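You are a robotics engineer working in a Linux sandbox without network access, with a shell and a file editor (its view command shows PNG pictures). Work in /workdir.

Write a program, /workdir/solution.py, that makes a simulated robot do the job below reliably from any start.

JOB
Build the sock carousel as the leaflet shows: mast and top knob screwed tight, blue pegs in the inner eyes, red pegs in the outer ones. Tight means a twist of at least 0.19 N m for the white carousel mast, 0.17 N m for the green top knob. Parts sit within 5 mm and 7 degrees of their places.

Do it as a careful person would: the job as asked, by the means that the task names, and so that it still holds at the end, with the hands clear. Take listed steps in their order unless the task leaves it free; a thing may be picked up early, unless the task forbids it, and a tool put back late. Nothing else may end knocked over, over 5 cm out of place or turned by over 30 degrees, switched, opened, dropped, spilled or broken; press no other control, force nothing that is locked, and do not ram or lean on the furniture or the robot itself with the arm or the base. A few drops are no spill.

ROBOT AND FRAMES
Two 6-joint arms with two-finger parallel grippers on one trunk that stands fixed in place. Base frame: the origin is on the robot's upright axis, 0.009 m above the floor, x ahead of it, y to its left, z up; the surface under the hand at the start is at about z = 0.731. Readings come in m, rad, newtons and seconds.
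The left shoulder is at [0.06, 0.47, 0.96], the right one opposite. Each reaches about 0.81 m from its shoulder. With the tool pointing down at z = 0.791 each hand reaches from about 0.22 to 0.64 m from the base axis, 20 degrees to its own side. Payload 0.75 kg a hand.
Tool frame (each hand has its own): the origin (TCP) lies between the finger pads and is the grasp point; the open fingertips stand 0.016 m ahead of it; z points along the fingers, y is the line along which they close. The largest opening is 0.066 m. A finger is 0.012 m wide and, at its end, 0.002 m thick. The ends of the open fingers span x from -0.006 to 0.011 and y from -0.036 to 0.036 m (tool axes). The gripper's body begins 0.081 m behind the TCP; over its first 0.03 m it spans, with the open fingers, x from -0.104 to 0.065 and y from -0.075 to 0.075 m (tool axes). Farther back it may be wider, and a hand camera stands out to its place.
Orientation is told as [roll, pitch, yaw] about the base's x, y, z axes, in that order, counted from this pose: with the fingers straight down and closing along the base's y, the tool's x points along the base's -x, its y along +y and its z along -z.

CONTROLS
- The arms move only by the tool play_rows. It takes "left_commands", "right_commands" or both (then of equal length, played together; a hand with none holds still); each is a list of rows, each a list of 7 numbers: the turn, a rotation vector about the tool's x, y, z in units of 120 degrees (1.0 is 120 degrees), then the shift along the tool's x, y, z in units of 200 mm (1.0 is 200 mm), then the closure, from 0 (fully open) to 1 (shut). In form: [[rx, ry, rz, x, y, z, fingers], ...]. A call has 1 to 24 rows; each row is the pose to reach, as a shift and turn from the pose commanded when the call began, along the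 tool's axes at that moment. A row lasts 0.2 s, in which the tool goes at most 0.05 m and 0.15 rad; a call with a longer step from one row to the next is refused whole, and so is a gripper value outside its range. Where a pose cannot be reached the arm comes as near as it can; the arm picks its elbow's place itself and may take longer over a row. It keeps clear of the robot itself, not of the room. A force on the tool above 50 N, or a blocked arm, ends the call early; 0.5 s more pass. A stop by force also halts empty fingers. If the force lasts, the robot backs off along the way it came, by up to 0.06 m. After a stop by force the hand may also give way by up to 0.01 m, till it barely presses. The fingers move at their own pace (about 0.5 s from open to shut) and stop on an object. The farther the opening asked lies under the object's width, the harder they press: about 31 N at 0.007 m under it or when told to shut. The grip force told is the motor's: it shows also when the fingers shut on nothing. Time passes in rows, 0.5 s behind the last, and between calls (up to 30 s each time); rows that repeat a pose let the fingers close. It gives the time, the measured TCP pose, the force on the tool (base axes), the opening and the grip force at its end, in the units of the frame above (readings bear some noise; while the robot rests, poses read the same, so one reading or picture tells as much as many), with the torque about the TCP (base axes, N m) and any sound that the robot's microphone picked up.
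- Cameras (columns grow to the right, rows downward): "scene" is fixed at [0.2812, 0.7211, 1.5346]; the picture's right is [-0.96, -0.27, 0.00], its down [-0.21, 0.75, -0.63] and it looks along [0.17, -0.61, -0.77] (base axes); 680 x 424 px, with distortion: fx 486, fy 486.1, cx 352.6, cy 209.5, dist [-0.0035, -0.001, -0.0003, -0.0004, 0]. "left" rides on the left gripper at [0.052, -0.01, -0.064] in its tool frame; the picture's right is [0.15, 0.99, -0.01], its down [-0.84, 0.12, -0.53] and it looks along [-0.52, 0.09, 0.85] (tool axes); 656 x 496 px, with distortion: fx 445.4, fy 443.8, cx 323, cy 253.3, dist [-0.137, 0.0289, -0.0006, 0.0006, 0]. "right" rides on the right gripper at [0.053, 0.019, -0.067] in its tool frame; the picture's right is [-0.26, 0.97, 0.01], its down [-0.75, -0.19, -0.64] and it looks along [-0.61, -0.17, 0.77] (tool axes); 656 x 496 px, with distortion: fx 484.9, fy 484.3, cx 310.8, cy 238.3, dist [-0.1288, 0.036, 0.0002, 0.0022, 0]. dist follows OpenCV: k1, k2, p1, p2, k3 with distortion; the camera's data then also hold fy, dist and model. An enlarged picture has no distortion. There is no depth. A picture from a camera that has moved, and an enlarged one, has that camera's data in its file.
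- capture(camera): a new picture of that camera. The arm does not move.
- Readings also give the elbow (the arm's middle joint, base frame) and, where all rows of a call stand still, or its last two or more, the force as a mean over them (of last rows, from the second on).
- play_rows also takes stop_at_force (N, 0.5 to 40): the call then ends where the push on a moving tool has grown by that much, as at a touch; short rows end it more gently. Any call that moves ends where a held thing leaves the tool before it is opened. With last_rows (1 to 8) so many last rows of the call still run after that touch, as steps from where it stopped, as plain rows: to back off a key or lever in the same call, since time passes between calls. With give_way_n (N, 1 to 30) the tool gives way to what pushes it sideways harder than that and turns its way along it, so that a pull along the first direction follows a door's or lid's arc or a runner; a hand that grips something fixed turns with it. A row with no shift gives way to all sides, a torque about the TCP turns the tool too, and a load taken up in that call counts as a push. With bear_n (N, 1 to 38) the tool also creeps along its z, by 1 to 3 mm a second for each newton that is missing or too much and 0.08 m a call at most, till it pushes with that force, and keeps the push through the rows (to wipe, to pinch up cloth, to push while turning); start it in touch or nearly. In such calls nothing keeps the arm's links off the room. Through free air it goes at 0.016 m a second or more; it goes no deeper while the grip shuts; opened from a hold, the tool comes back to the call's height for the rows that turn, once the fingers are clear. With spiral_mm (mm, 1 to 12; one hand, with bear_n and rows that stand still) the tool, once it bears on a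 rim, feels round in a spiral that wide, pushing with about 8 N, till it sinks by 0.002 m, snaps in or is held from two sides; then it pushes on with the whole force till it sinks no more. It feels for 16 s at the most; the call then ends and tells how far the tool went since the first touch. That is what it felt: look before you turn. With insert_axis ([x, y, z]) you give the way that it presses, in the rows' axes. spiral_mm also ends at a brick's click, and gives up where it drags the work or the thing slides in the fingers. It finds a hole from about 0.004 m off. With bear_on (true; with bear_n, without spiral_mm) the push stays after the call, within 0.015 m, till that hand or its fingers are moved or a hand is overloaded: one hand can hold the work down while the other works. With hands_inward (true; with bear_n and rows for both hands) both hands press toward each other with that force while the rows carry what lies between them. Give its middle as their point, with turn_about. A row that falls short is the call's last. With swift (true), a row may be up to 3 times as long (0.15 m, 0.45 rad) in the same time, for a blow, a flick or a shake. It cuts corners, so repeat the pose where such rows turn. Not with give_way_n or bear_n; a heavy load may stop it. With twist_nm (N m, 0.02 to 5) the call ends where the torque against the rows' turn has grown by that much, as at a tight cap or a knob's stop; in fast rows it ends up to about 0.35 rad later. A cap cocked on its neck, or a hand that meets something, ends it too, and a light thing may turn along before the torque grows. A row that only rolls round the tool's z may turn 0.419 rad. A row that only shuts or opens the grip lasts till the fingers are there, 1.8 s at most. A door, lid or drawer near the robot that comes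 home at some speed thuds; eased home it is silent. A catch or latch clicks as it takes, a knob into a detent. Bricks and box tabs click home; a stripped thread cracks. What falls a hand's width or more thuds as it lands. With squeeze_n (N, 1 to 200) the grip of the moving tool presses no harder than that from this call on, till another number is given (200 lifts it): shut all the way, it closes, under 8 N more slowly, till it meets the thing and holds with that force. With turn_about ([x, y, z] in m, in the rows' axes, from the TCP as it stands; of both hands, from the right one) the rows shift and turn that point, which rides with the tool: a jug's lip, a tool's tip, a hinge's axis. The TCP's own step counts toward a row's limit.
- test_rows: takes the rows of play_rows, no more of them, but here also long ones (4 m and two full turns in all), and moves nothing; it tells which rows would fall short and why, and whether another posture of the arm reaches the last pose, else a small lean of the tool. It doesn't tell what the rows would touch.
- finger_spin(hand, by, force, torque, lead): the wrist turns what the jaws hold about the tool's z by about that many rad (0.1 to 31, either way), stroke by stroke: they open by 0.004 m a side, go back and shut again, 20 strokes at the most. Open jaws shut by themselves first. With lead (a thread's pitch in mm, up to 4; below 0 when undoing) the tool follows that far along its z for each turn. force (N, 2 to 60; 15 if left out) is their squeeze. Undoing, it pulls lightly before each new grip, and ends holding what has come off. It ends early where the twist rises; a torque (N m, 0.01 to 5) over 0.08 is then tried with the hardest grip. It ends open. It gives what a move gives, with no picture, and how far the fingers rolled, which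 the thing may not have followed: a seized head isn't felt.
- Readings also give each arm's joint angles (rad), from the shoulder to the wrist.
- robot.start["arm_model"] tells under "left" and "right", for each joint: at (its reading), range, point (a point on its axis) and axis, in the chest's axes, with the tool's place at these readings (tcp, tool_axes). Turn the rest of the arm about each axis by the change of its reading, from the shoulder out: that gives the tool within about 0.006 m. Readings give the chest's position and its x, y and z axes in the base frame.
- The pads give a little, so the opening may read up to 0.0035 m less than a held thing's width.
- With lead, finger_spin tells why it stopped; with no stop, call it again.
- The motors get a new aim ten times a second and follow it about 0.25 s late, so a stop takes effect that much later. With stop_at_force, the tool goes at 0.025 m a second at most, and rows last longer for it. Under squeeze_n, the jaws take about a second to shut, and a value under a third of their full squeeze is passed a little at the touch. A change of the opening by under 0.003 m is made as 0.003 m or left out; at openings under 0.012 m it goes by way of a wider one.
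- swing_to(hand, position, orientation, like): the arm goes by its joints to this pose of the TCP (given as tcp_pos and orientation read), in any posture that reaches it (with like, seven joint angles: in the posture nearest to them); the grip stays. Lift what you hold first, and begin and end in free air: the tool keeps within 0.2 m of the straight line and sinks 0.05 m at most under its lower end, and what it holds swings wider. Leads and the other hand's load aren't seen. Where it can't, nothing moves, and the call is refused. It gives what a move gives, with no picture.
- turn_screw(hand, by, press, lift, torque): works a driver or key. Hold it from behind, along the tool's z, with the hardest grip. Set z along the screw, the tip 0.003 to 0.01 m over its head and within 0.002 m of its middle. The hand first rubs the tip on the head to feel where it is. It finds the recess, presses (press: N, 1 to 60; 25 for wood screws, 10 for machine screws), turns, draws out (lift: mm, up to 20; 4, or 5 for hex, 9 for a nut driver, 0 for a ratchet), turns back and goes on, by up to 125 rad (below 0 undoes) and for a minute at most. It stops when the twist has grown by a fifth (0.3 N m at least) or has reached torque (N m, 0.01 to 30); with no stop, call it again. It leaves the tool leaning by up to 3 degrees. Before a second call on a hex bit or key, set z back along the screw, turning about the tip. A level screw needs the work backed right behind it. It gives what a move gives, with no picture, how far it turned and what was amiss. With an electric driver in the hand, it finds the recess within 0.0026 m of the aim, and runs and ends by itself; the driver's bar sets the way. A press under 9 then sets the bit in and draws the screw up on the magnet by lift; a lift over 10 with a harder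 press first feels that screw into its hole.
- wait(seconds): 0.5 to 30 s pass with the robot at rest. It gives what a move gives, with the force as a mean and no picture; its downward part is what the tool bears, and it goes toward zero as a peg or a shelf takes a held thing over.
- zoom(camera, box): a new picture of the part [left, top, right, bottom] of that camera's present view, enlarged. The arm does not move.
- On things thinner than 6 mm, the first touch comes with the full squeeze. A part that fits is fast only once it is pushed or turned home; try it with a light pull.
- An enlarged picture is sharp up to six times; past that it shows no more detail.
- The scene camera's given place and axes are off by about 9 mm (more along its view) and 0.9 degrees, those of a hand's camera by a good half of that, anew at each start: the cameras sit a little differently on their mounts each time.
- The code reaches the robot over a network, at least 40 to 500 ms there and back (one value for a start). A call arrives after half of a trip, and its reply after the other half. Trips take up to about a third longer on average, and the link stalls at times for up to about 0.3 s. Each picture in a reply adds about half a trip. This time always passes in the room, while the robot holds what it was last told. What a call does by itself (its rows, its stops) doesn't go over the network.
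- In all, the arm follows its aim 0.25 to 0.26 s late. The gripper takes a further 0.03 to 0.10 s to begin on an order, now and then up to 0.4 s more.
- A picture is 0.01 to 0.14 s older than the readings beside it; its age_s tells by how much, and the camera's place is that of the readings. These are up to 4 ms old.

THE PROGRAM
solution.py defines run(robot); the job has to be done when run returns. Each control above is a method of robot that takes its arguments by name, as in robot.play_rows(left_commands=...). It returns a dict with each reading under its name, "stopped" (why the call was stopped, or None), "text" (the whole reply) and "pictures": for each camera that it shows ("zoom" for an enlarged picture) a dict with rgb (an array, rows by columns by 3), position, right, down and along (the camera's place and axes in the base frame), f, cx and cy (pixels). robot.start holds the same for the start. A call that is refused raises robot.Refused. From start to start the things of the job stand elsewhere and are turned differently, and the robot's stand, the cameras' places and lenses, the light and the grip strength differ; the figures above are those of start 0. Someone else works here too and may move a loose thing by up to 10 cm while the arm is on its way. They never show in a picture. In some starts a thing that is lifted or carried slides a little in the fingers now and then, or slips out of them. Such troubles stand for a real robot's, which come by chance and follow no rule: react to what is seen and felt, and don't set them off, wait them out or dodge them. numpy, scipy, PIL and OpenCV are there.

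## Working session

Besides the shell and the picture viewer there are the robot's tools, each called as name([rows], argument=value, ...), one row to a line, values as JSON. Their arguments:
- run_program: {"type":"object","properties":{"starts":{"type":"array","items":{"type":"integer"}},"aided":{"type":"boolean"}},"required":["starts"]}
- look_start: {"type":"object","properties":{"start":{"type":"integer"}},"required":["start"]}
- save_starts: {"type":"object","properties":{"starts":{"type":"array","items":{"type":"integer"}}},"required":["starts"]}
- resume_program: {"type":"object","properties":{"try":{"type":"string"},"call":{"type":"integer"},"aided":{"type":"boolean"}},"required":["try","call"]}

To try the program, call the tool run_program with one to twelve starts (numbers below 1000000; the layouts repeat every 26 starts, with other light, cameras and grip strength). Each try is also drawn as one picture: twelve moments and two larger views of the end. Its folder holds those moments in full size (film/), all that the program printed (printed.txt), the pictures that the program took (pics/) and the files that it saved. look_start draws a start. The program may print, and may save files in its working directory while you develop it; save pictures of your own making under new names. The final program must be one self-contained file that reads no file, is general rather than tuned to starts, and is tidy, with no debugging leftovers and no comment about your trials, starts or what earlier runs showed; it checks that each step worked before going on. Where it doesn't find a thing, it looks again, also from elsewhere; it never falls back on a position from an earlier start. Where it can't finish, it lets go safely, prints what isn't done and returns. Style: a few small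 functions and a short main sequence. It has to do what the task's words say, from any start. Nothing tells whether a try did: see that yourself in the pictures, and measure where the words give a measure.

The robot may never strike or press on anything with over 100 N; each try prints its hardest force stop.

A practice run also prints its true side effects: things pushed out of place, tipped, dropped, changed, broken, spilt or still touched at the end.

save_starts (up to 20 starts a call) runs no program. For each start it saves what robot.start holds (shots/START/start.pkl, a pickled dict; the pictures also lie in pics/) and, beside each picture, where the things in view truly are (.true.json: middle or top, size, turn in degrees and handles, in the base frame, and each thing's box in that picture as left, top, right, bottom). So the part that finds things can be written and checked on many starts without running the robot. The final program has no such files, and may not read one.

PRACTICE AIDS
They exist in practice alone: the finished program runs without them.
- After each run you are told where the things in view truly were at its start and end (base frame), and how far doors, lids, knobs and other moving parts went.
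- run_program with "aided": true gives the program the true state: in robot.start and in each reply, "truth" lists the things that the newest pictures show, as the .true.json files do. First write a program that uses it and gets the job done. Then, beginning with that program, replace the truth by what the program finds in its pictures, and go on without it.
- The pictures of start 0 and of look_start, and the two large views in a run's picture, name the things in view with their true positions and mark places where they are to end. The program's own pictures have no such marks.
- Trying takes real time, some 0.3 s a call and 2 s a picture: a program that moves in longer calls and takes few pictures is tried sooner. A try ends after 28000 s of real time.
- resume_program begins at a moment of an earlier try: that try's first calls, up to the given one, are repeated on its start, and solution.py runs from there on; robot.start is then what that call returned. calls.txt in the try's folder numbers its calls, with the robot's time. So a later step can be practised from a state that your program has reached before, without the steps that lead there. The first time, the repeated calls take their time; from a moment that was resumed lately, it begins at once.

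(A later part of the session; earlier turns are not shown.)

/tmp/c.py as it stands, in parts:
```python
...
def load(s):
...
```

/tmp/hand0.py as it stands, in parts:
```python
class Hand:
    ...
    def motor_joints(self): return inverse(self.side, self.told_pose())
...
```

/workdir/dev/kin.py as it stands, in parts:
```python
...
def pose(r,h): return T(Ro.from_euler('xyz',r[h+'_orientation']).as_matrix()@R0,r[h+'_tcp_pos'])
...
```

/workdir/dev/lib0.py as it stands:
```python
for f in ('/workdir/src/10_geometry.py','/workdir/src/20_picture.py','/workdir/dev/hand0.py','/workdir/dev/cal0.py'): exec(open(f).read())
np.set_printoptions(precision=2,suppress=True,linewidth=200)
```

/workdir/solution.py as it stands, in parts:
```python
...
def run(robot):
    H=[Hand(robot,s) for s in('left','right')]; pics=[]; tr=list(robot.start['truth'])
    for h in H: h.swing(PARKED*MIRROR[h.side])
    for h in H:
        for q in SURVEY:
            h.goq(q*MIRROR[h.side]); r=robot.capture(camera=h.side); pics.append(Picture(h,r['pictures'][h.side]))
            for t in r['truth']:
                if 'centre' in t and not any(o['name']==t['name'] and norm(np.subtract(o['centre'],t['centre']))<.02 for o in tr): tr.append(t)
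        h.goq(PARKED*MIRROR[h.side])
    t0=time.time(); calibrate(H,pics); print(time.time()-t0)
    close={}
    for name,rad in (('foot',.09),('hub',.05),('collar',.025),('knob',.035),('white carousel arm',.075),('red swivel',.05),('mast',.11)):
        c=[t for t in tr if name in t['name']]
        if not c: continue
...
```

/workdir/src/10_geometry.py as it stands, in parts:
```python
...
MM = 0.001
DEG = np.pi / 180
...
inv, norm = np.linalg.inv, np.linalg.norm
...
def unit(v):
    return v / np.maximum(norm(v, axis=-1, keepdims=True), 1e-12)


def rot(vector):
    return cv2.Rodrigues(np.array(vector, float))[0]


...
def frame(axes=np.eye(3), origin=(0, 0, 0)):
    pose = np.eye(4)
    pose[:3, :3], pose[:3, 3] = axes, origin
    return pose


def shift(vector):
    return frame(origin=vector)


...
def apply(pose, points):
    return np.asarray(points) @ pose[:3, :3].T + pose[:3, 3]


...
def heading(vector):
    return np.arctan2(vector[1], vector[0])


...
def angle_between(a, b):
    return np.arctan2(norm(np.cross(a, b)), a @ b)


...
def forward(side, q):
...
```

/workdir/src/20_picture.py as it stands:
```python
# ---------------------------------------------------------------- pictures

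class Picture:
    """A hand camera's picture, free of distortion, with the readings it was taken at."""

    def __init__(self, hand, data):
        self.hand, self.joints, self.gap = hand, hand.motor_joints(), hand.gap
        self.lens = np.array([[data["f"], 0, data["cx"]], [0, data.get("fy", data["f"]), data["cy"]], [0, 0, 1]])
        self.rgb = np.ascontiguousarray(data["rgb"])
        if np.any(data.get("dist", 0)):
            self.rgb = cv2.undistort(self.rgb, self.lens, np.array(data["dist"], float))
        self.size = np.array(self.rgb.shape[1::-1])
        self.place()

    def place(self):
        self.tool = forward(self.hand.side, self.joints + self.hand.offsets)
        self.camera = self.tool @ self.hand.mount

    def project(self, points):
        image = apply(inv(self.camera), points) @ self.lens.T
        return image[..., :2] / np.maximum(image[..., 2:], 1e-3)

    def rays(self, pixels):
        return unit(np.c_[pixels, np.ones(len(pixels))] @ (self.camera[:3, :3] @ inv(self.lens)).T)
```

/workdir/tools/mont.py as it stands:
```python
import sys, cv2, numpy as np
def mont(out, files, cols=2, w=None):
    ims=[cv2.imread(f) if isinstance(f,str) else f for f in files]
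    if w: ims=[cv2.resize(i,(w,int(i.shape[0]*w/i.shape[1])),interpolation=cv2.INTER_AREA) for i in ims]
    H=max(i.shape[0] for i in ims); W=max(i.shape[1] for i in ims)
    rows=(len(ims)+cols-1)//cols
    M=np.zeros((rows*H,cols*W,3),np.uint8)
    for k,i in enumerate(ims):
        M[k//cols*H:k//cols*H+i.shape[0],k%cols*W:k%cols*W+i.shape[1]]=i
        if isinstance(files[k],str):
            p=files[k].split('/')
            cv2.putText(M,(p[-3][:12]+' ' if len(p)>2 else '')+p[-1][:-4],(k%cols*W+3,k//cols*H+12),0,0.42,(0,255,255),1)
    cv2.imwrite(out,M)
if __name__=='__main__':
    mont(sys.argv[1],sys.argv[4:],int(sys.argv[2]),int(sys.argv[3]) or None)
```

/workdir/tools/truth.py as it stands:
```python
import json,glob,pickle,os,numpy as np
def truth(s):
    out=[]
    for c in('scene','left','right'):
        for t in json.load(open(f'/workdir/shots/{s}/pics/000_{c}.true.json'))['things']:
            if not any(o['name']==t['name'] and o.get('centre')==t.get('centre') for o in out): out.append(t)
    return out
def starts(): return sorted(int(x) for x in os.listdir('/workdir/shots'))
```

View /workdir/view/a.png

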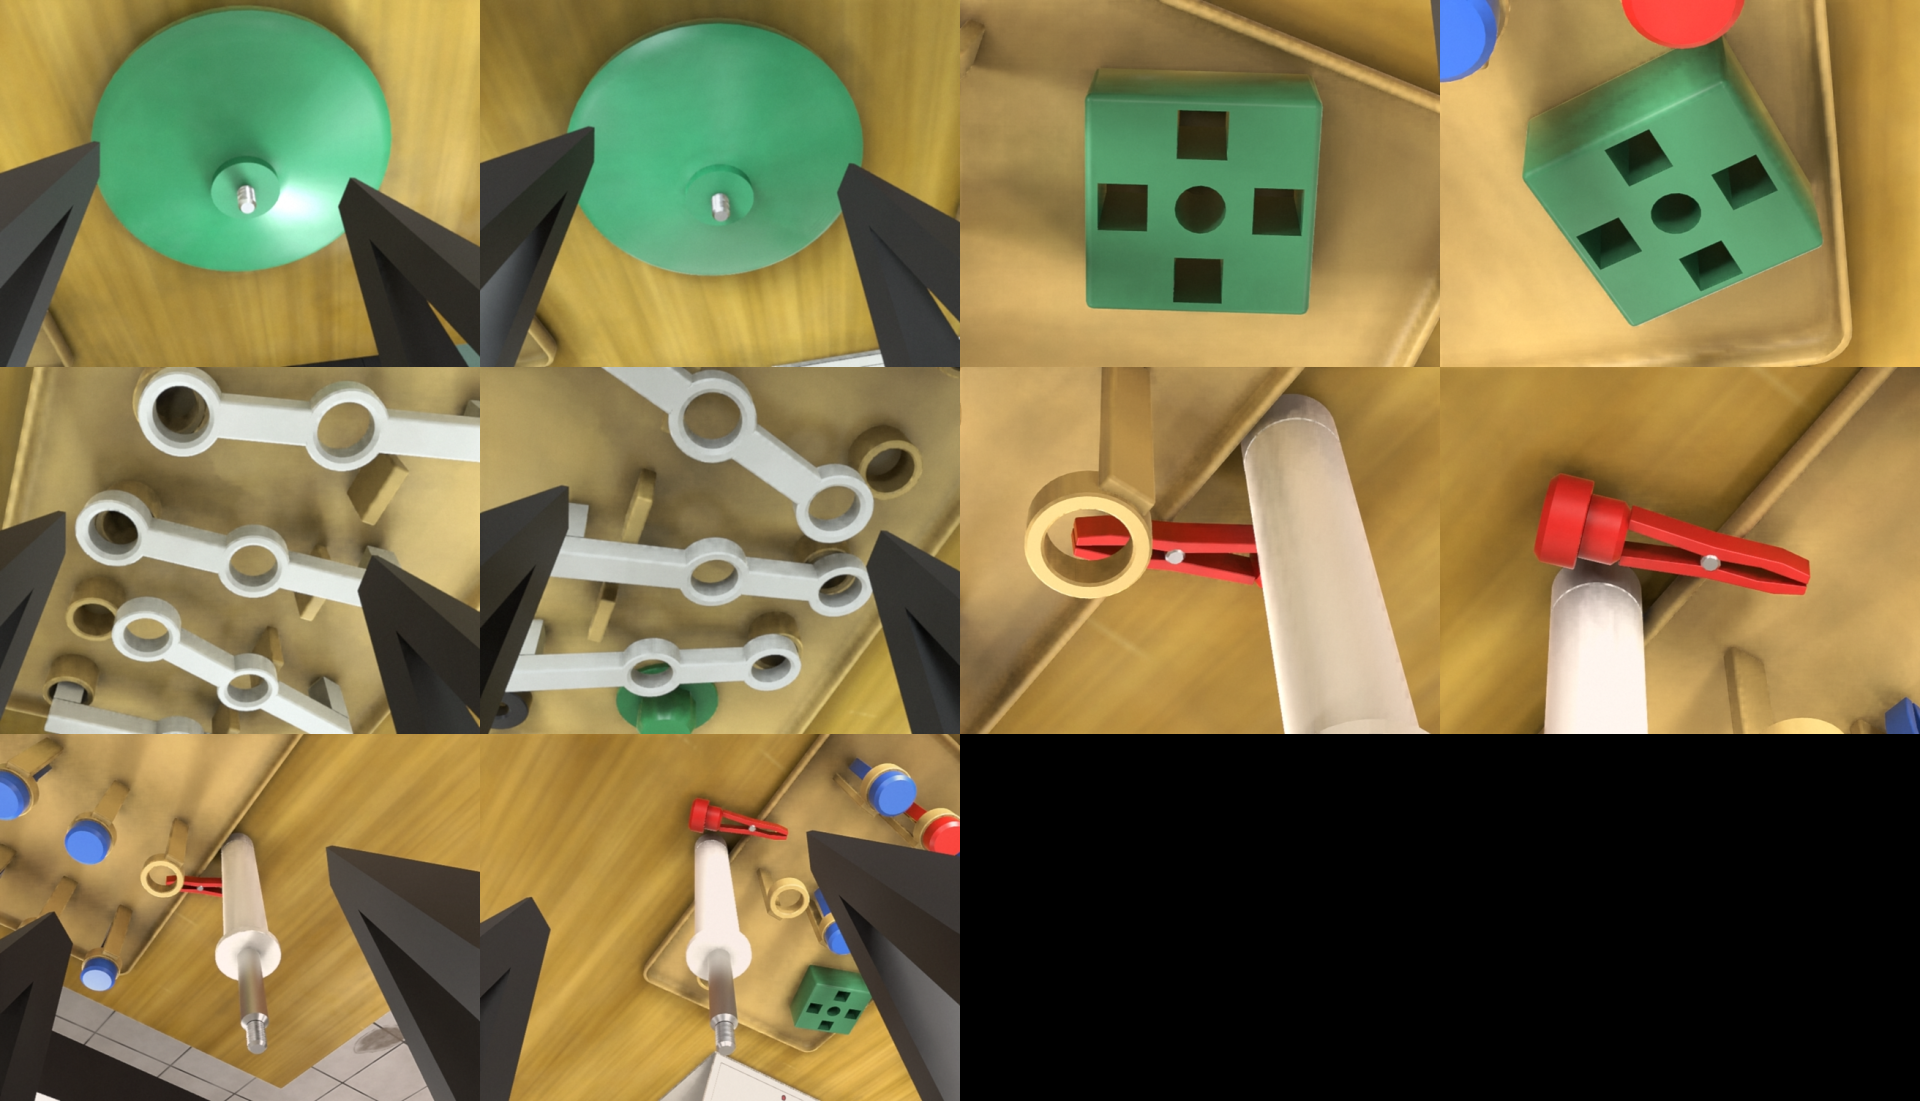

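View /workdir/view/b.png

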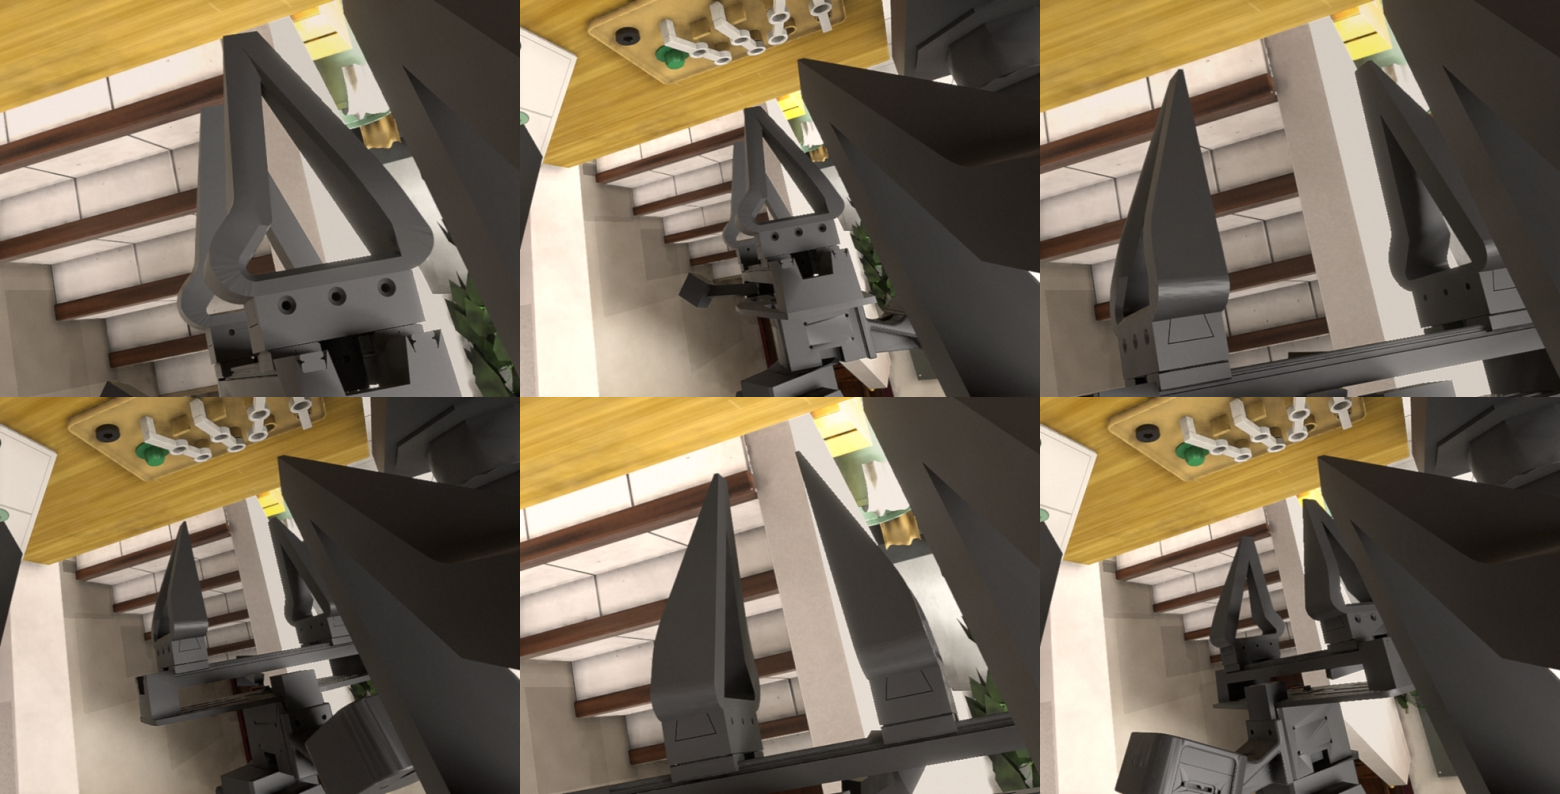

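```bash
cd /workdir
cat > /tmp/a.py <<'EOF'
import sys,pickle; sys.path[:0]=['/workdir/dev','/workdir/tools']
from lib0 import *
from truth import *
# colour scatter: log(G/R) vs log(B/G) of all start pictures of the hand cameras
Hh=np.zeros((600,700)); C=np.zeros((600,700,3))
for s in starts():
    S=pickle.load(open(f'shots/{s}/start.pkl','rb'))
    for c in('left','right'):
        I=cv2.medianBlur(S['pictures'][c]['rgb'],3).astype(float); flat=cv2.morphologyEx(I,cv2.MORPH_GRADIENT,np.ones((5,5))).max(2)<25
        I=I[flat&(I.max(2)>40)]; L=np.log(I+8)
        u=np.clip((L[:,1]-L[:,0])*160+400,0,699).astype(int); v=np.clip(300-(L[:,2]-L[:,1])*160,0,599).astype(int)
        np.add.at(Hh,(v,u),1); np.add.at(C,(v,u),I)
im=(C/np.maximum(Hh,1)[...,None]); im[Hh<2]=255; im=im.astype(np.uint8)[...,::-1].copy()
for k in np.arange(-2,2.1,.5):
    cv2.line(im,(int(400+160*k),0),(int(400+160*k),600),(0,0,0),1); cv2.line(im,(0,int(300-160*k)),(700,int(300-160*k)),(0,0,0),1)
    cv2.putText(im,str(k),(int(402+160*k),12),0,.4,(0,0,0)); cv2.putText(im,str(k),(2,int(298-160*k)),0,.4,(0,0,0))
cv2.imwrite('view/a.png',im)
for s in starts()[:14]:
    S=pickle.load(open(f'shots/{s}/start.pkl','rb')); o=[]
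    for c in('left','right'):
        I=S['pictures'][c]['rgb'].reshape(-1,3); m=I.min(1); o+=[np.median(I[m>np.percentile(m,98)],0).astype(int),np.percentile(S['pictures'][c]['rgb'][330:400,:40].max(2),[50,95]).astype(int)]
    print(s,*o)
EOF
python3 /tmp/a.py
```

```text
0 [255 255 237] [42 90] [255 255 244] [ 41 155]
1 [-9223372036854775808 -9223372036854775808 -9223372036854775808] [ 94 124] [255 255 254] [26 57]
2 [245 228 221] [46 54] [213 222 214] [ 38 150]
3 [231 232 222] [55 85] [215 215 212] [55 61]
4 [249 248 240] [ 46 128] [251 255 223] [34 57]
5 [249 253 250] [ 90 128] [247 255 225] [118 129]
6 [228 233 214] [44 64] [255 252 216] [ 62 103]
7 [231 219 212] [26 31] [255 255 254] [121 136]
8 [217 215 193] [43 46] [209 206 177] [42 45]
9 [250 221 217] [19 42] [228 228 221] [ 34 117]
10 [255 255 255] [40 56] [233 223 215] [34 59]
11 [246 255 255] [49 68] [255 255 254] [ 64 218]
12 [235 222 207] [37 49] [255 255 250] [129 152]
26 [250 252 253] [250 255] [255 255 245] [ 38 192]
numpy/_core/fromnumeric.py:3860: RuntimeWarning: Mean of empty slice.
  return _methods._mean(a, axis=axis, dtype=dtype,
numpy/_core/_methods.py:136: RuntimeWarning: invalid value encountered in divide
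  ret = um.true_divide(
/tmp/a.py:21: RuntimeWarning: invalid value encountered in cast
  I=S['pictures'][c]['rgb'].reshape(-1,3); m=I.min(1); o+=[np.median(I[m>np.percentile(m,98)],0).astype(int),np.percentile(S['pictures'][c]['rgb'][330:400,:40].max(2),[50,95]).astype(int)]
```

View /workdir/view/a.png

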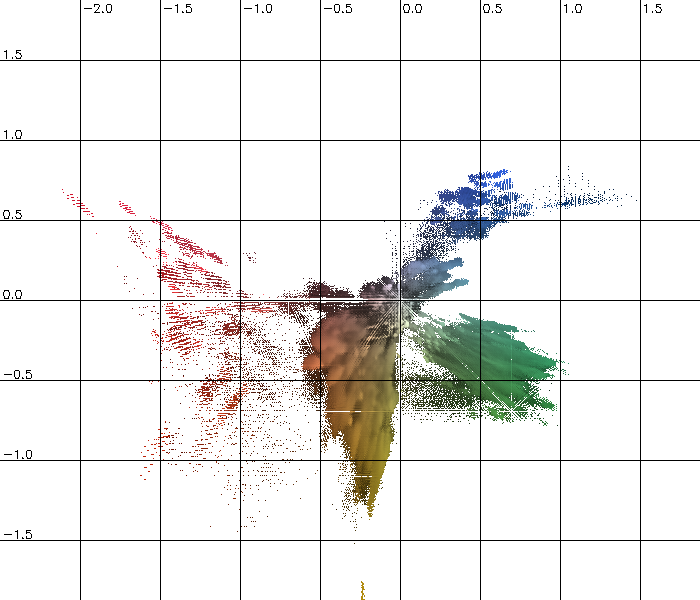

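```bash
cd /workdir; cat > src/20_picture.py <<'EOF'
# ---------------------------------------------------------------- pictures

def ramp(value, low, high):
    return np.clip((value - low) / (high - low), 0, 1)


def chroma(rgb):
    return np.diff(np.log(rgb.astype(np.float32) + 8), axis=-1)


def sample(image, pixels):
    """The image's values at a 2-D array of pixel positions."""
    return cv2.remap(image, pixels.astype(np.float32), None, cv2.INTER_LINEAR, borderMode=cv2.BORDER_REPLICATE)


class Picture:
    """A hand camera's picture, free of distortion, with the readings it was taken at."""

    def __init__(self, hand, data):
        self.hand, self.joints, self.gap = hand, hand.motor_joints(), hand.gap
        self.lens = np.array([[data["f"], 0, data["cx"]], [0, data.get("fy", data["f"]), data["cy"]], [0, 0, 1]])
        self.rgb = np.ascontiguousarray(data["rgb"])
        if np.any(data.get("dist", 0)):
            self.rgb = cv2.undistort(self.rgb, self.lens, np.array(data["dist"], float))
        self.size = np.array(self.rgb.shape[1::-1])
        self.place()

    def place(self):
        self.tool = forward(self.hand.side, self.joints + self.hand.offsets)
        self.camera = self.tool @ self.hand.mount

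    def project(self, points):
        image = apply(inv(self.camera), points) @ self.lens.T
        return image[..., :2] / np.maximum(image[..., 2:], 1e-3)

    def rays(self, pixels):
        return unit(np.c_[pixels, np.ones(len(pixels))] @ (self.camera[:3, :3] @ inv(self.lens)).T)

    def shows(self, points, border=3):
        pixels = self.project(points)
        return np.all((pixels > border) & (pixels < self.size - 1 - border), axis=-1)

    def likeness(self, colour, rgb):
        """From 0 to 1: how much these pixel values look like that colour."""
        green, blue = np.moveaxis(chroma(rgb) - self.hand.colour_cast, -1, 0)
        if colour == "red":
            return ramp(-green, 0.6, 0.85)
        if colour == "blue":
            return ramp(blue, 0.1, 0.3) * ramp(green, -0.05, 0.1)
        if colour == "green":
            return ramp(green, 0.05, 0.25) * ramp(-blue, -0.08, 0.04)
        if colour == "white":
            return ramp(np.hypot(green, 0.6 * blue), 0.22, 0.12) * ramp(rgb[..., 1] * 1.0, 90, 140)
        return ramp(rgb.max(-1) * 1.0, 120, 80) * ramp(np.hypot(green, 0.6 * blue), 0.3, 0.18)


EOF
cat > src/30_shapes.py <<'EOF'
# ---------------------------------------------------------------- shapes

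class Loft:
    """A solid, or a hole, through rounded rectangles stacked along z.

    A section is (z, corner radius, half length, half width, centre x, centre y) in mm.
    """

    def __init__(self, *sections, hole=False, coloured=True):
        self.sections = np.array([np.pad(s, (0, 6 - len(s))) for s in sections], float) * MM
        self.hole, self.coloured = hole, coloured
        z, radius, length, width, x, y = self.sections.T[:, :, None]
        steps = 2 if not radius.any() else 4 if length.any() else 17
        angle = (np.arange(4)[:, None] + np.linspace(0, 1, steps)).ravel() * np.pi / 2
        rings = np.stack([x + radius * np.cos(angle) + length * np.repeat([1, -1, -1, 1], steps),
                          y + radius * np.sin(angle) + width * np.repeat([1, 1, -1, -1], steps),
                          z + 0 * angle], -1)
        self.rings = rings[:, norm(rings - np.roll(rings, 1, 1), axis=2).max(0) > 1e-9]

    def distance(self, points):
        """About the distance from the surface, below 0 inside."""
        heights, z = self.sections[:, 0], points[..., 2]
        radius, length, width, x, y = (np.interp(z, heights, c) if np.ptp(c) else c[0] for c in self.sections.T[1:])
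        dx, dy = abs(points[..., 0] - x) - length, abs(points[..., 1] - y) - width
        side = np.hypot(np.maximum(dx, 0), np.maximum(dy, 0)) + np.minimum(np.maximum(dx, dy), 0) - radius
        return np.maximum(side, np.maximum(heights[0] - z, z - heights[-1]))

    def edges(self):
        """Rows of (point, tangent, one face's normal, the other face's normal) along the mesh's edges."""
        rings, ahead = self.rings, np.roll(self.rings, -1, 1)
        normals = unit(np.cross(ahead[1:] - rings[:-1], rings[1:] - ahead[:-1])) * (-1 if self.hole else 1)
        cap = np.broadcast_to(Z, (1,) + rings.shape[1:])
        around = np.stack([rings, ahead - rings, np.r_[-cap, normals], np.r_[normals, cap]], 2)
        along = np.stack([rings[:-1], np.diff(rings, axis=0), np.roll(normals, 1, 1), normals], 2)
        edges = np.r_[around.reshape(-1, 4, 3), along.reshape(-1, 4, 3)]
        counts = np.ceil(norm(edges[:, 1], axis=1) / (1.5 * MM) - 1e-3).astype(int)
        edges = np.repeat(edges, counts, axis=0)
        edges[:, 0] += edges[:, 1] * np.concatenate([(np.arange(n) + 0.5) / n for n in counts if n])[:, None]
        edges[:, 1] = unit(edges[:, 1])
        return edges


class Shape:
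    """Solids less holes, at their nominal size."""

    def __init__(self, *lofts):
        self.lofts = lofts
        edges = [loft.edges() for loft in lofts]
        owner = np.repeat(np.arange(len(lofts)), [len(e) for e in edges])
        edges = np.vstack(edges)
        outward = edges[:, 0] + 0.2 * MM * unit(edges[:, 2] + edges[:, 3])
        exposed = (self.distance(outward) > 0) & (self.distance(edges[:, 0]) < 0.1 * MM)
        self.edges = edges[exposed]
        self.coloured = np.array([loft.coloured for loft in lofts])[owner[exposed]]
        self.low, self.high = self.edges[:, 0].min(0), self.edges[:, 0].max(0)
        self.middle = (self.low + self.high) / 2

    def distance(self, points):
        distance = np.min([loft.distance(points) for loft in self.lofts if not loft.hole], 0)
        return np.max([distance] + [-loft.distance(points) for loft in self.lofts if loft.hole], 0)

    def blocks(self, starts, steps):
        """Which of the segments from starts to starts + steps pass through the shape."""
        bounds = (np.array([self.low, self.high])[:, None] - starts) / (steps + 1e-12)
        enter, leave = np.maximum(bounds.min(0).max(1), 0), np.minimum(bounds.max(0).min(1), 1)
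        blocked = enter < leave
        shares = np.linspace(enter[blocked], leave[blocked], 48, axis=1)[..., None]
        probes = starts[blocked, None] + shares * steps[blocked, None]
        blocked[blocked] = (self.distance(probes) < -0.12 * MM).any(1)
        return blocked


class Body:
    """A shape of some colour and scale at a pose in the base frame."""

    def __init__(self, shape, colour, pose, scale=1.0):
        self.shape, self.colour, self.pose, self.scale = shape, colour, pose, scale

    def point(self, x=0.0, y=0.0, z=0.0):
        return self.to_world(np.array([x, y, z]) * MM)

    def to_world(self, points):
        return apply(self.pose, points * self.scale)

    def to_local(self, points):
        return apply(inv(self.pose), points) / self.scale

    def at(self, pose):
        return Body(self.shape, self.colour, pose, self.scale)

    @property
    def middle(self):
        return self.to_world(self.shape.middle)

    @property
    def axis(self):
        return self.pose[:3, 2]

    @property
    def yaw(self):
        return heading(self.pose[:3, 0])

    def distance(self, points):
        return self.shape.distance(self.to_local(points)) * self.scale

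    def blocks(self, starts, ends):
        starts = self.to_local(starts)
        return self.shape.blocks(starts, self.to_local(ends) - starts)


EOF
cat > src/35_fit.py <<'EOF'
# ---------------------------------------------------------------- fitting shapes to pictures

def fingers(tool, gap):
    return [Body(shape, "black", tool @ shift(sign * gap / 2 * Y)) for sign, shape in FINGERS.items()]


def outline(body, picture, others):
    """The body's edges that the picture can show: their numbers, and which of them border on something else."""
    eye, edges = picture.camera[:3, 3], body.shape.edges
    facing = np.einsum("nj,nkj->nk", body.to_local(eye) - edges[:, 0], edges[:, 2:]) > 0
    contour = facing[:, 0] != facing[:, 1]
    crease = facing.all(1) & (np.sum(edges[:, 2] * edges[:, 3], 1) < 0.4)
    chosen = np.flatnonzero(contour | crease)
    chosen = chosen[picture.shows(body.to_world(edges[chosen, 0]))]
    chosen = chosen[::1 + len(chosen) // 700]
    for cover in [body, *others]:
        chosen = chosen[~cover.blocks(body.to_world(edges[chosen, 0]), eye)]
    beside = body.to_world(edges[chosen, 0] + 0.7 * MM * unit(edges[chosen, 2] + edges[chosen, 3]))
    free = ~body.blocks(2 * beside - eye, eye)
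    return chosen, contour[chosen] & free & body.shape.coloured[chosen]


def find_edges(body, picture, chosen, border, reach):
    """Seeks each edge in the picture. Gives points, normals, offsets along them and strengths from 0 to 1."""
    edges = body.shape.edges[chosen]
    points, (tangents, outward) = body.to_world(edges[:, 0]), [edges[:, 1], edges[:, 2] + edges[:, 3]] @ body.pose[:3, :3].T
    sight = points - picture.camera[:3, 3]
    normals = unit(np.cross(tangents, sight))
    normals *= np.sign(np.sum(normals * outward, 1, keepdims=True) + 1e-9)
    pixel = norm(sight, axis=1) / picture.lens[0, 0]
    step = np.maximum(0.7 * pixel, reach / 10)[:, None]
    offsets = np.arange(-24, 25) * step
    line = points[:, None] + offsets[..., None] * normals[:, None]
    rgb = np.mean([sample(picture.rgb, picture.project(line + (k * pixel[:, None] * tangents)[:, None]))
                   for k in (-1.5, 0, 1.5)], 0)
    slope = norm(ndimage.gaussian_filter1d(rgb, 1.0, axis=1, order=1), axis=2)
    slope /= np.sqrt(rgb.mean((1, 2))[:, None] + 20)
    alike = picture.likeness(body.colour, rgb)
    leaves = np.roll(alike, 3, 1) * (1 - 0.75 * np.roll(alike, -3, 1))
    strength = slope / (slope + 0.4) * np.where(border[:, None], 0.1 + 0.9 * leaves, 0.5)
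    strength *= (slope >= np.roll(slope, 1, 1)) & (slope > np.roll(slope, -1, 1))
    near = np.exp(-0.5 * (offsets / np.maximum(reach, 1.5 * pixel[:, None])) ** 2)
    rows, best = np.arange(len(points)), 3 + (strength ** 2 * near)[:, 3:-3].argmax(1)
    before, peak, after = (slope[rows, best + k] for k in (-1, 0, 1))
    between = np.clip((after - before) / (2 * np.maximum(2 * peak - before - after, 1e-6)), -0.5, 0.5)
    return points, normals, offsets[rows, best] + between * step[:, 0], strength[rows, best], pixel


def fit(body, pictures, others=(), reach=3 * MM, slack=(0.1, 0.1, 0.1, 0.01, 0.01, 0.01, 0)):
    """Moves the body until its edges lie on those in the pictures; returns the share of its border found.

    slack tells how far it may be off: in turn about its axes, in place along the base's axes, and in scale.
    """
    total, slack, found = np.zeros(7), np.array(slack) + 1e-7, 0.0
    reaches = np.geomspace(reach, 0.25 * MM, 8)
    for stage, reach in enumerate(reaches):
        if stage % 3 == 0:
            seen = [(p, *outline(body, p, [*others, *fingers(p.tool, p.gap - 1.5 * MM)])) for p in pictures]
            seen = [view for view in seen if len(view[1])]
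            if sum(view[2].sum() for view in seen) < 12:
                return 0.0
        points, normals, offsets, strength, pixel = map(
            np.concatenate, zip(*[find_edges(body, *view, reach) for view in seen]))
        lever = points - body.middle
        effect = np.c_[np.cross(lever, normals) @ body.pose[:3, :3], normals, np.sum(lever * normals, 1)]
        noise, move = np.maximum(0.6 * reach, 0.8 * pixel), np.zeros(7)
        for _ in range(5):
            weight = (strength / noise / (1 + ((offsets - effect @ move) / noise) ** 2 / 2)) ** 2
            move = np.linalg.solve(effect.T * weight @ effect + np.diag(slack ** -2),
                                   effect.T @ (weight * offsets) - total / slack ** 2)
        total += move
        middle = body.middle + move[3:6]
        body.pose, body.scale = body.pose @ frame(rot(move[:3])), body.scale * (1 + move[6])
        body.pose = shift(middle - body.middle) @ body.pose
        on_edge = (abs(offsets - effect @ move) < np.maximum(0.4 * MM, 1.2 * pixel)) & (strength > 0.18)
        found = on_edge[np.concatenate([view[2] for view in seen])].mean()
    return found


EOF
cat > dev/models.py <<'EOF'
def m_foot(R=75,h0=9,R1=71,h1=12,rb=16,h2=25,h3=33,rs=4,h4=46,c=.8):
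    return [Loft((0,R),(h0,R),(h1,R1),(h2,rb),(h3,rb)),Loft((h3,rs),(h4-c,rs),(h4,rs-c),coloured=False)]
def m_mast(r=12.5,h0=132,rf=17,h1=136,rs=6,h2=180,h3=182,rt=4,c=.8,H=193):
    return [Loft((0,r),(h0,r),(h0,rf),(h1,rf)),Loft((h1,rs),(h2,rs),(h3,rt),(H-c,rt),(H,rt-c),coloured=False)]
def m_collar(R=16,H=9,c=.6,r=6.6,d=1.):
    return [Loft((0,R-c),(c,R),(H-c,R),(H,R-c)),Loft((0,r+d),(d,r),(H-d,r),(H,r+d),hole=True)]
def m_hub(a=29,H=28,c=1.5,r=6.7,o=20,l=6.5,w=6.5):
    b=a-c
    return [Loft(*[(z,q,b,b) for z,q in((0,0),(.3*c,.7*c),(c,c),(H-c,c),(H-.3*c,.7*c),(H,0))]),Loft((0,r),(H,r),hole=True)]+[Loft((4,0,*s),(H,0,*s),hole=True) for s in((l,w,o,0),(l,w,-o,0),(w,l,0,o),(w,l,0,-o))]
def m_arm(l=6,w=6,h=24,H=34,x0=-6,bw=6,e1=55,e2=109.5,R=13,r=9.2,c=1.3,d=.8,hr=24):
    return [Loft((0,0,l-d,w-d),(d,0,l,w),(H,0,l,w)),Loft(*[(z,0,(e2-x0)/2,bw,(e2+x0)/2) for z in(h,H)])]+[L for e in(e1,e2) for L in(Loft((hr,R,0,0,e),(H,R,0,0,e)),Loft((min(h,hr),r,0,0,e),(H-c,r,0,0,e),(H,r+c,0,0,e),hole=True))]
def m_knob(R=26,h=3,r0=14.5,r1=13,h1=21,r2=11.5,H=23,R1=25.5):
    return [Loft((0,R),(h,R1),(h,r0),(h1,r1),(H,r2))]
def m_peg(a0=4,b0=3,z1=14,a1=4,b1=5.5,z2=26,b2=4.5,z3=50,b3=7,rn=8.5,z4=61.5,R=12,c=1.8,H=71.5,d=1.5):
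    return [Loft((0,0,a0,b0),(z1,0,a1,b1),(z2,0,a1,b2),(z3,0,a1,b3)),Loft((z3,rn-d),(z3+d,rn),(z4,rn),(z4,R),(H-c,R),(H,R-c))]
def m_finger(s,zt=16,x0=-4.5,x1=7.5,t=2,X0=-26,X1=30,T=22,i0=0,i1=0):
    return [Loft((-45,0,(X1-X0)/2,(T-i1)/2,(X1+X0)/2,s*(T+i1)/2),(zt,0,(x1-x0)/2,(t-i0)/2,(x1+x0)/2,s*(t+i0)/2))]
FINGERS={s:Shape(*m_finger(s)) for s in(1,-1)}
def draw(p,bodies,k=1,fing=True):
    im=cv2.resize(p.rgb[...,::-1],None,fx=k,fy=k,interpolation=cv2.INTER_CUBIC); F=fingers(p.tool,p.gap)
    for b in list(bodies)+(F if fing else []):
        ch,bo=outline(b,p,[o for o in list(bodies)+F if o is not b])
        for u,f in zip(p.project(b.to_world(b.shape.edges[ch,0])),bo): cv2.circle(im,tuple(np.round(((u+.5)*k-.5)*16).astype(int).tolist()),12,(255,0,255) if f else (255,255,0),-1,cv2.LINE_AA,4)
    return im
EOF
cat >> dev/lib0.py <<'EOF'
for f in ('/workdir/src/30_shapes.py','/workdir/src/35_fit.py','/workdir/dev/models.py'): exec(compile(open(f).read(),f,'exec'))
Hand.colour_cast=np.array([0,-.05])
EOF
cat > /tmp/a.py <<'EOF'
import sys,pickle,time; sys.path[:0]=['/workdir/dev','/workdir/tools']
from lib0 import *
from mont import mont
MOD={'foot':(m_foot,'green'),'hub':(m_hub,'green'),'collar':(m_collar,'black'),'knob':(m_knob,'green'),'white carousel arm':(m_arm,'white'),'red swivel':(m_peg,'red'),'mast':(m_mast,'white')}
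SC={12:1.0,10:1.052,2:1.003,7:1.081}; out={}; ims=[]
for s in SC:
    H,pics,close,fing,tr=pickle.load(open(f'runs/006_start{s}/log.pkl','rb'))
    for k,ps in close.items():
        t=max([t for t in tr if k in t['name']],key=lambda t:t['tilt']); sh=Shape(*MOD[k][0]()); best=None
        Rs=[rot(t['yaw']*DEG*Z)@rot(t['tilt']*DEG*Y)]
        if t['tilt']>45: Rs=[rot((t['yaw']+a)*DEG*Z)@rot(t['tilt']*DEG*Y)@rot(b*DEG*Z) for a in(0,90,180,270) for b in(0,90)]
        elif 'red' in k: Rs+=[Rs[0]@rot(np.pi/2*Z)]
        for i,R in enumerate(Rs):
            b=Body(sh,MOD[k][1],frame(R),SC[s]); b.pose=shift(t['centre']-b.middle)@b.pose; t0=time.time()
            f=fit(b,ps,reach=4*MM)
            if best is None or f>best[0]: best=(f,b,i)
        f,b,i=best; out[s,k]=(b.pose,ps); print(s,k[-6:],len(ps),'%.2f'%f,i,(b.middle-t['centre'])*1000,'tilt %.2f'%(angle_between(b.axis,Z)/DEG),t['tilt'],'%.2fs'%(time.time()-t0))
        if s==10 and k!='mast' or s==7 and k in('knob','mast'): ims.append(draw(ps[len(ps)//2],[b]))
    if s==10: ims+=[draw(fing[i][0],fingers(*fing[i][1:]),fing=False) for i in(0,4)]
pickle.dump(out,open('/tmp/fits.pkl','wb')); mont('view/a.png',ims,3)
EOF
python3 /tmp/a.py
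```

```text
12 foot 2 0.83 0 [-3.33  1.02  2.17] tilt 0.69 0 0.17s
12 hub 3 0.50 0 [-3.31  1.08 -0.25] tilt 0.88 0 0.19s
12 collar 2 0.59 0 [-2.19  1.23  0.75] tilt 2.31 0 0.06s
12 el arm 5 0.37 0 [-3.03  1.36  1.  ] tilt 5.62 5 0.21s
12 swivel 5 0.56 1 [-2.63  1.47 -0.94] tilt 0.24 0 0.13s
12 mast 3 0.60 7 [-2.5   0.14 -0.44] tilt 87.84 88 0.17s
10 foot 6 0.62 0 [ 2.23 -1.3   1.75] tilt 0.45 0 0.34s
10 hub 3 0.50 0 [ 0.93 -2.23 -3.01] tilt 1.04 0 0.15s
10 collar 3 0.48 0 [ 2.39 -2.06 -2.18] tilt 1.23 0 0.08s
10 el arm 6 0.49 0 [ 3.25 -0.65 -1.45] tilt 6.02 6 0.23s
10 swivel 6 0.63 6 [ 0.51 -1.4  -1.45] tilt 97.04 97 0.16s
10 mast 6 0.89 0 [ 1.83 -2.05 -3.39] tilt 0.40 0 0.30s
2 foot 1 0.93 0 [ 1.98 -3.45  2.93] tilt 1.18 0 0.07s
2 hub 2 0.44 0 [ 2.41 -3.22  2.39] tilt 0.26 0 0.11s
2 collar 2 0.40 0 [ 4.01 -2.96  2.03] tilt 1.98 0 0.06s
2 el arm 6 0.50 0 [ 2.89 -1.98  1.16] tilt 5.22 5 0.25s
2 swivel 2 0.52 0 [ 1.98 -0.97  1.59] tilt 0.69 0 0.05s
2 mast 2 0.94 0 [-0.19 -2.38  0.72] tilt 0.12 0 0.11s
7 foot 3 0.75 0 [-1.01  1.63  4.21] tilt 0.21 0 0.20s
7 hub 3 0.58 0 [0.29 0.01 1.63] tilt 0.69 0 0.18s
7 collar 2 0.50 0 [0.29 0.02 1.32] tilt 0.99 0 0.06s
7 knob 4 0.54 0 [-2.13  1.64  3.35] tilt 3.00 0 0.08s
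7 el arm 6 0.36 0 [ 0.44 -0.14  0.99] tilt 4.98 5 0.24s
7 swivel 6 0.56 1 [-1.83  2.42  0.1 ] tilt 0.23 0 0.16s
7 mast 3 0.66 6 [-0.49  0.88  3.31] tilt 87.91 88 0.17s
```

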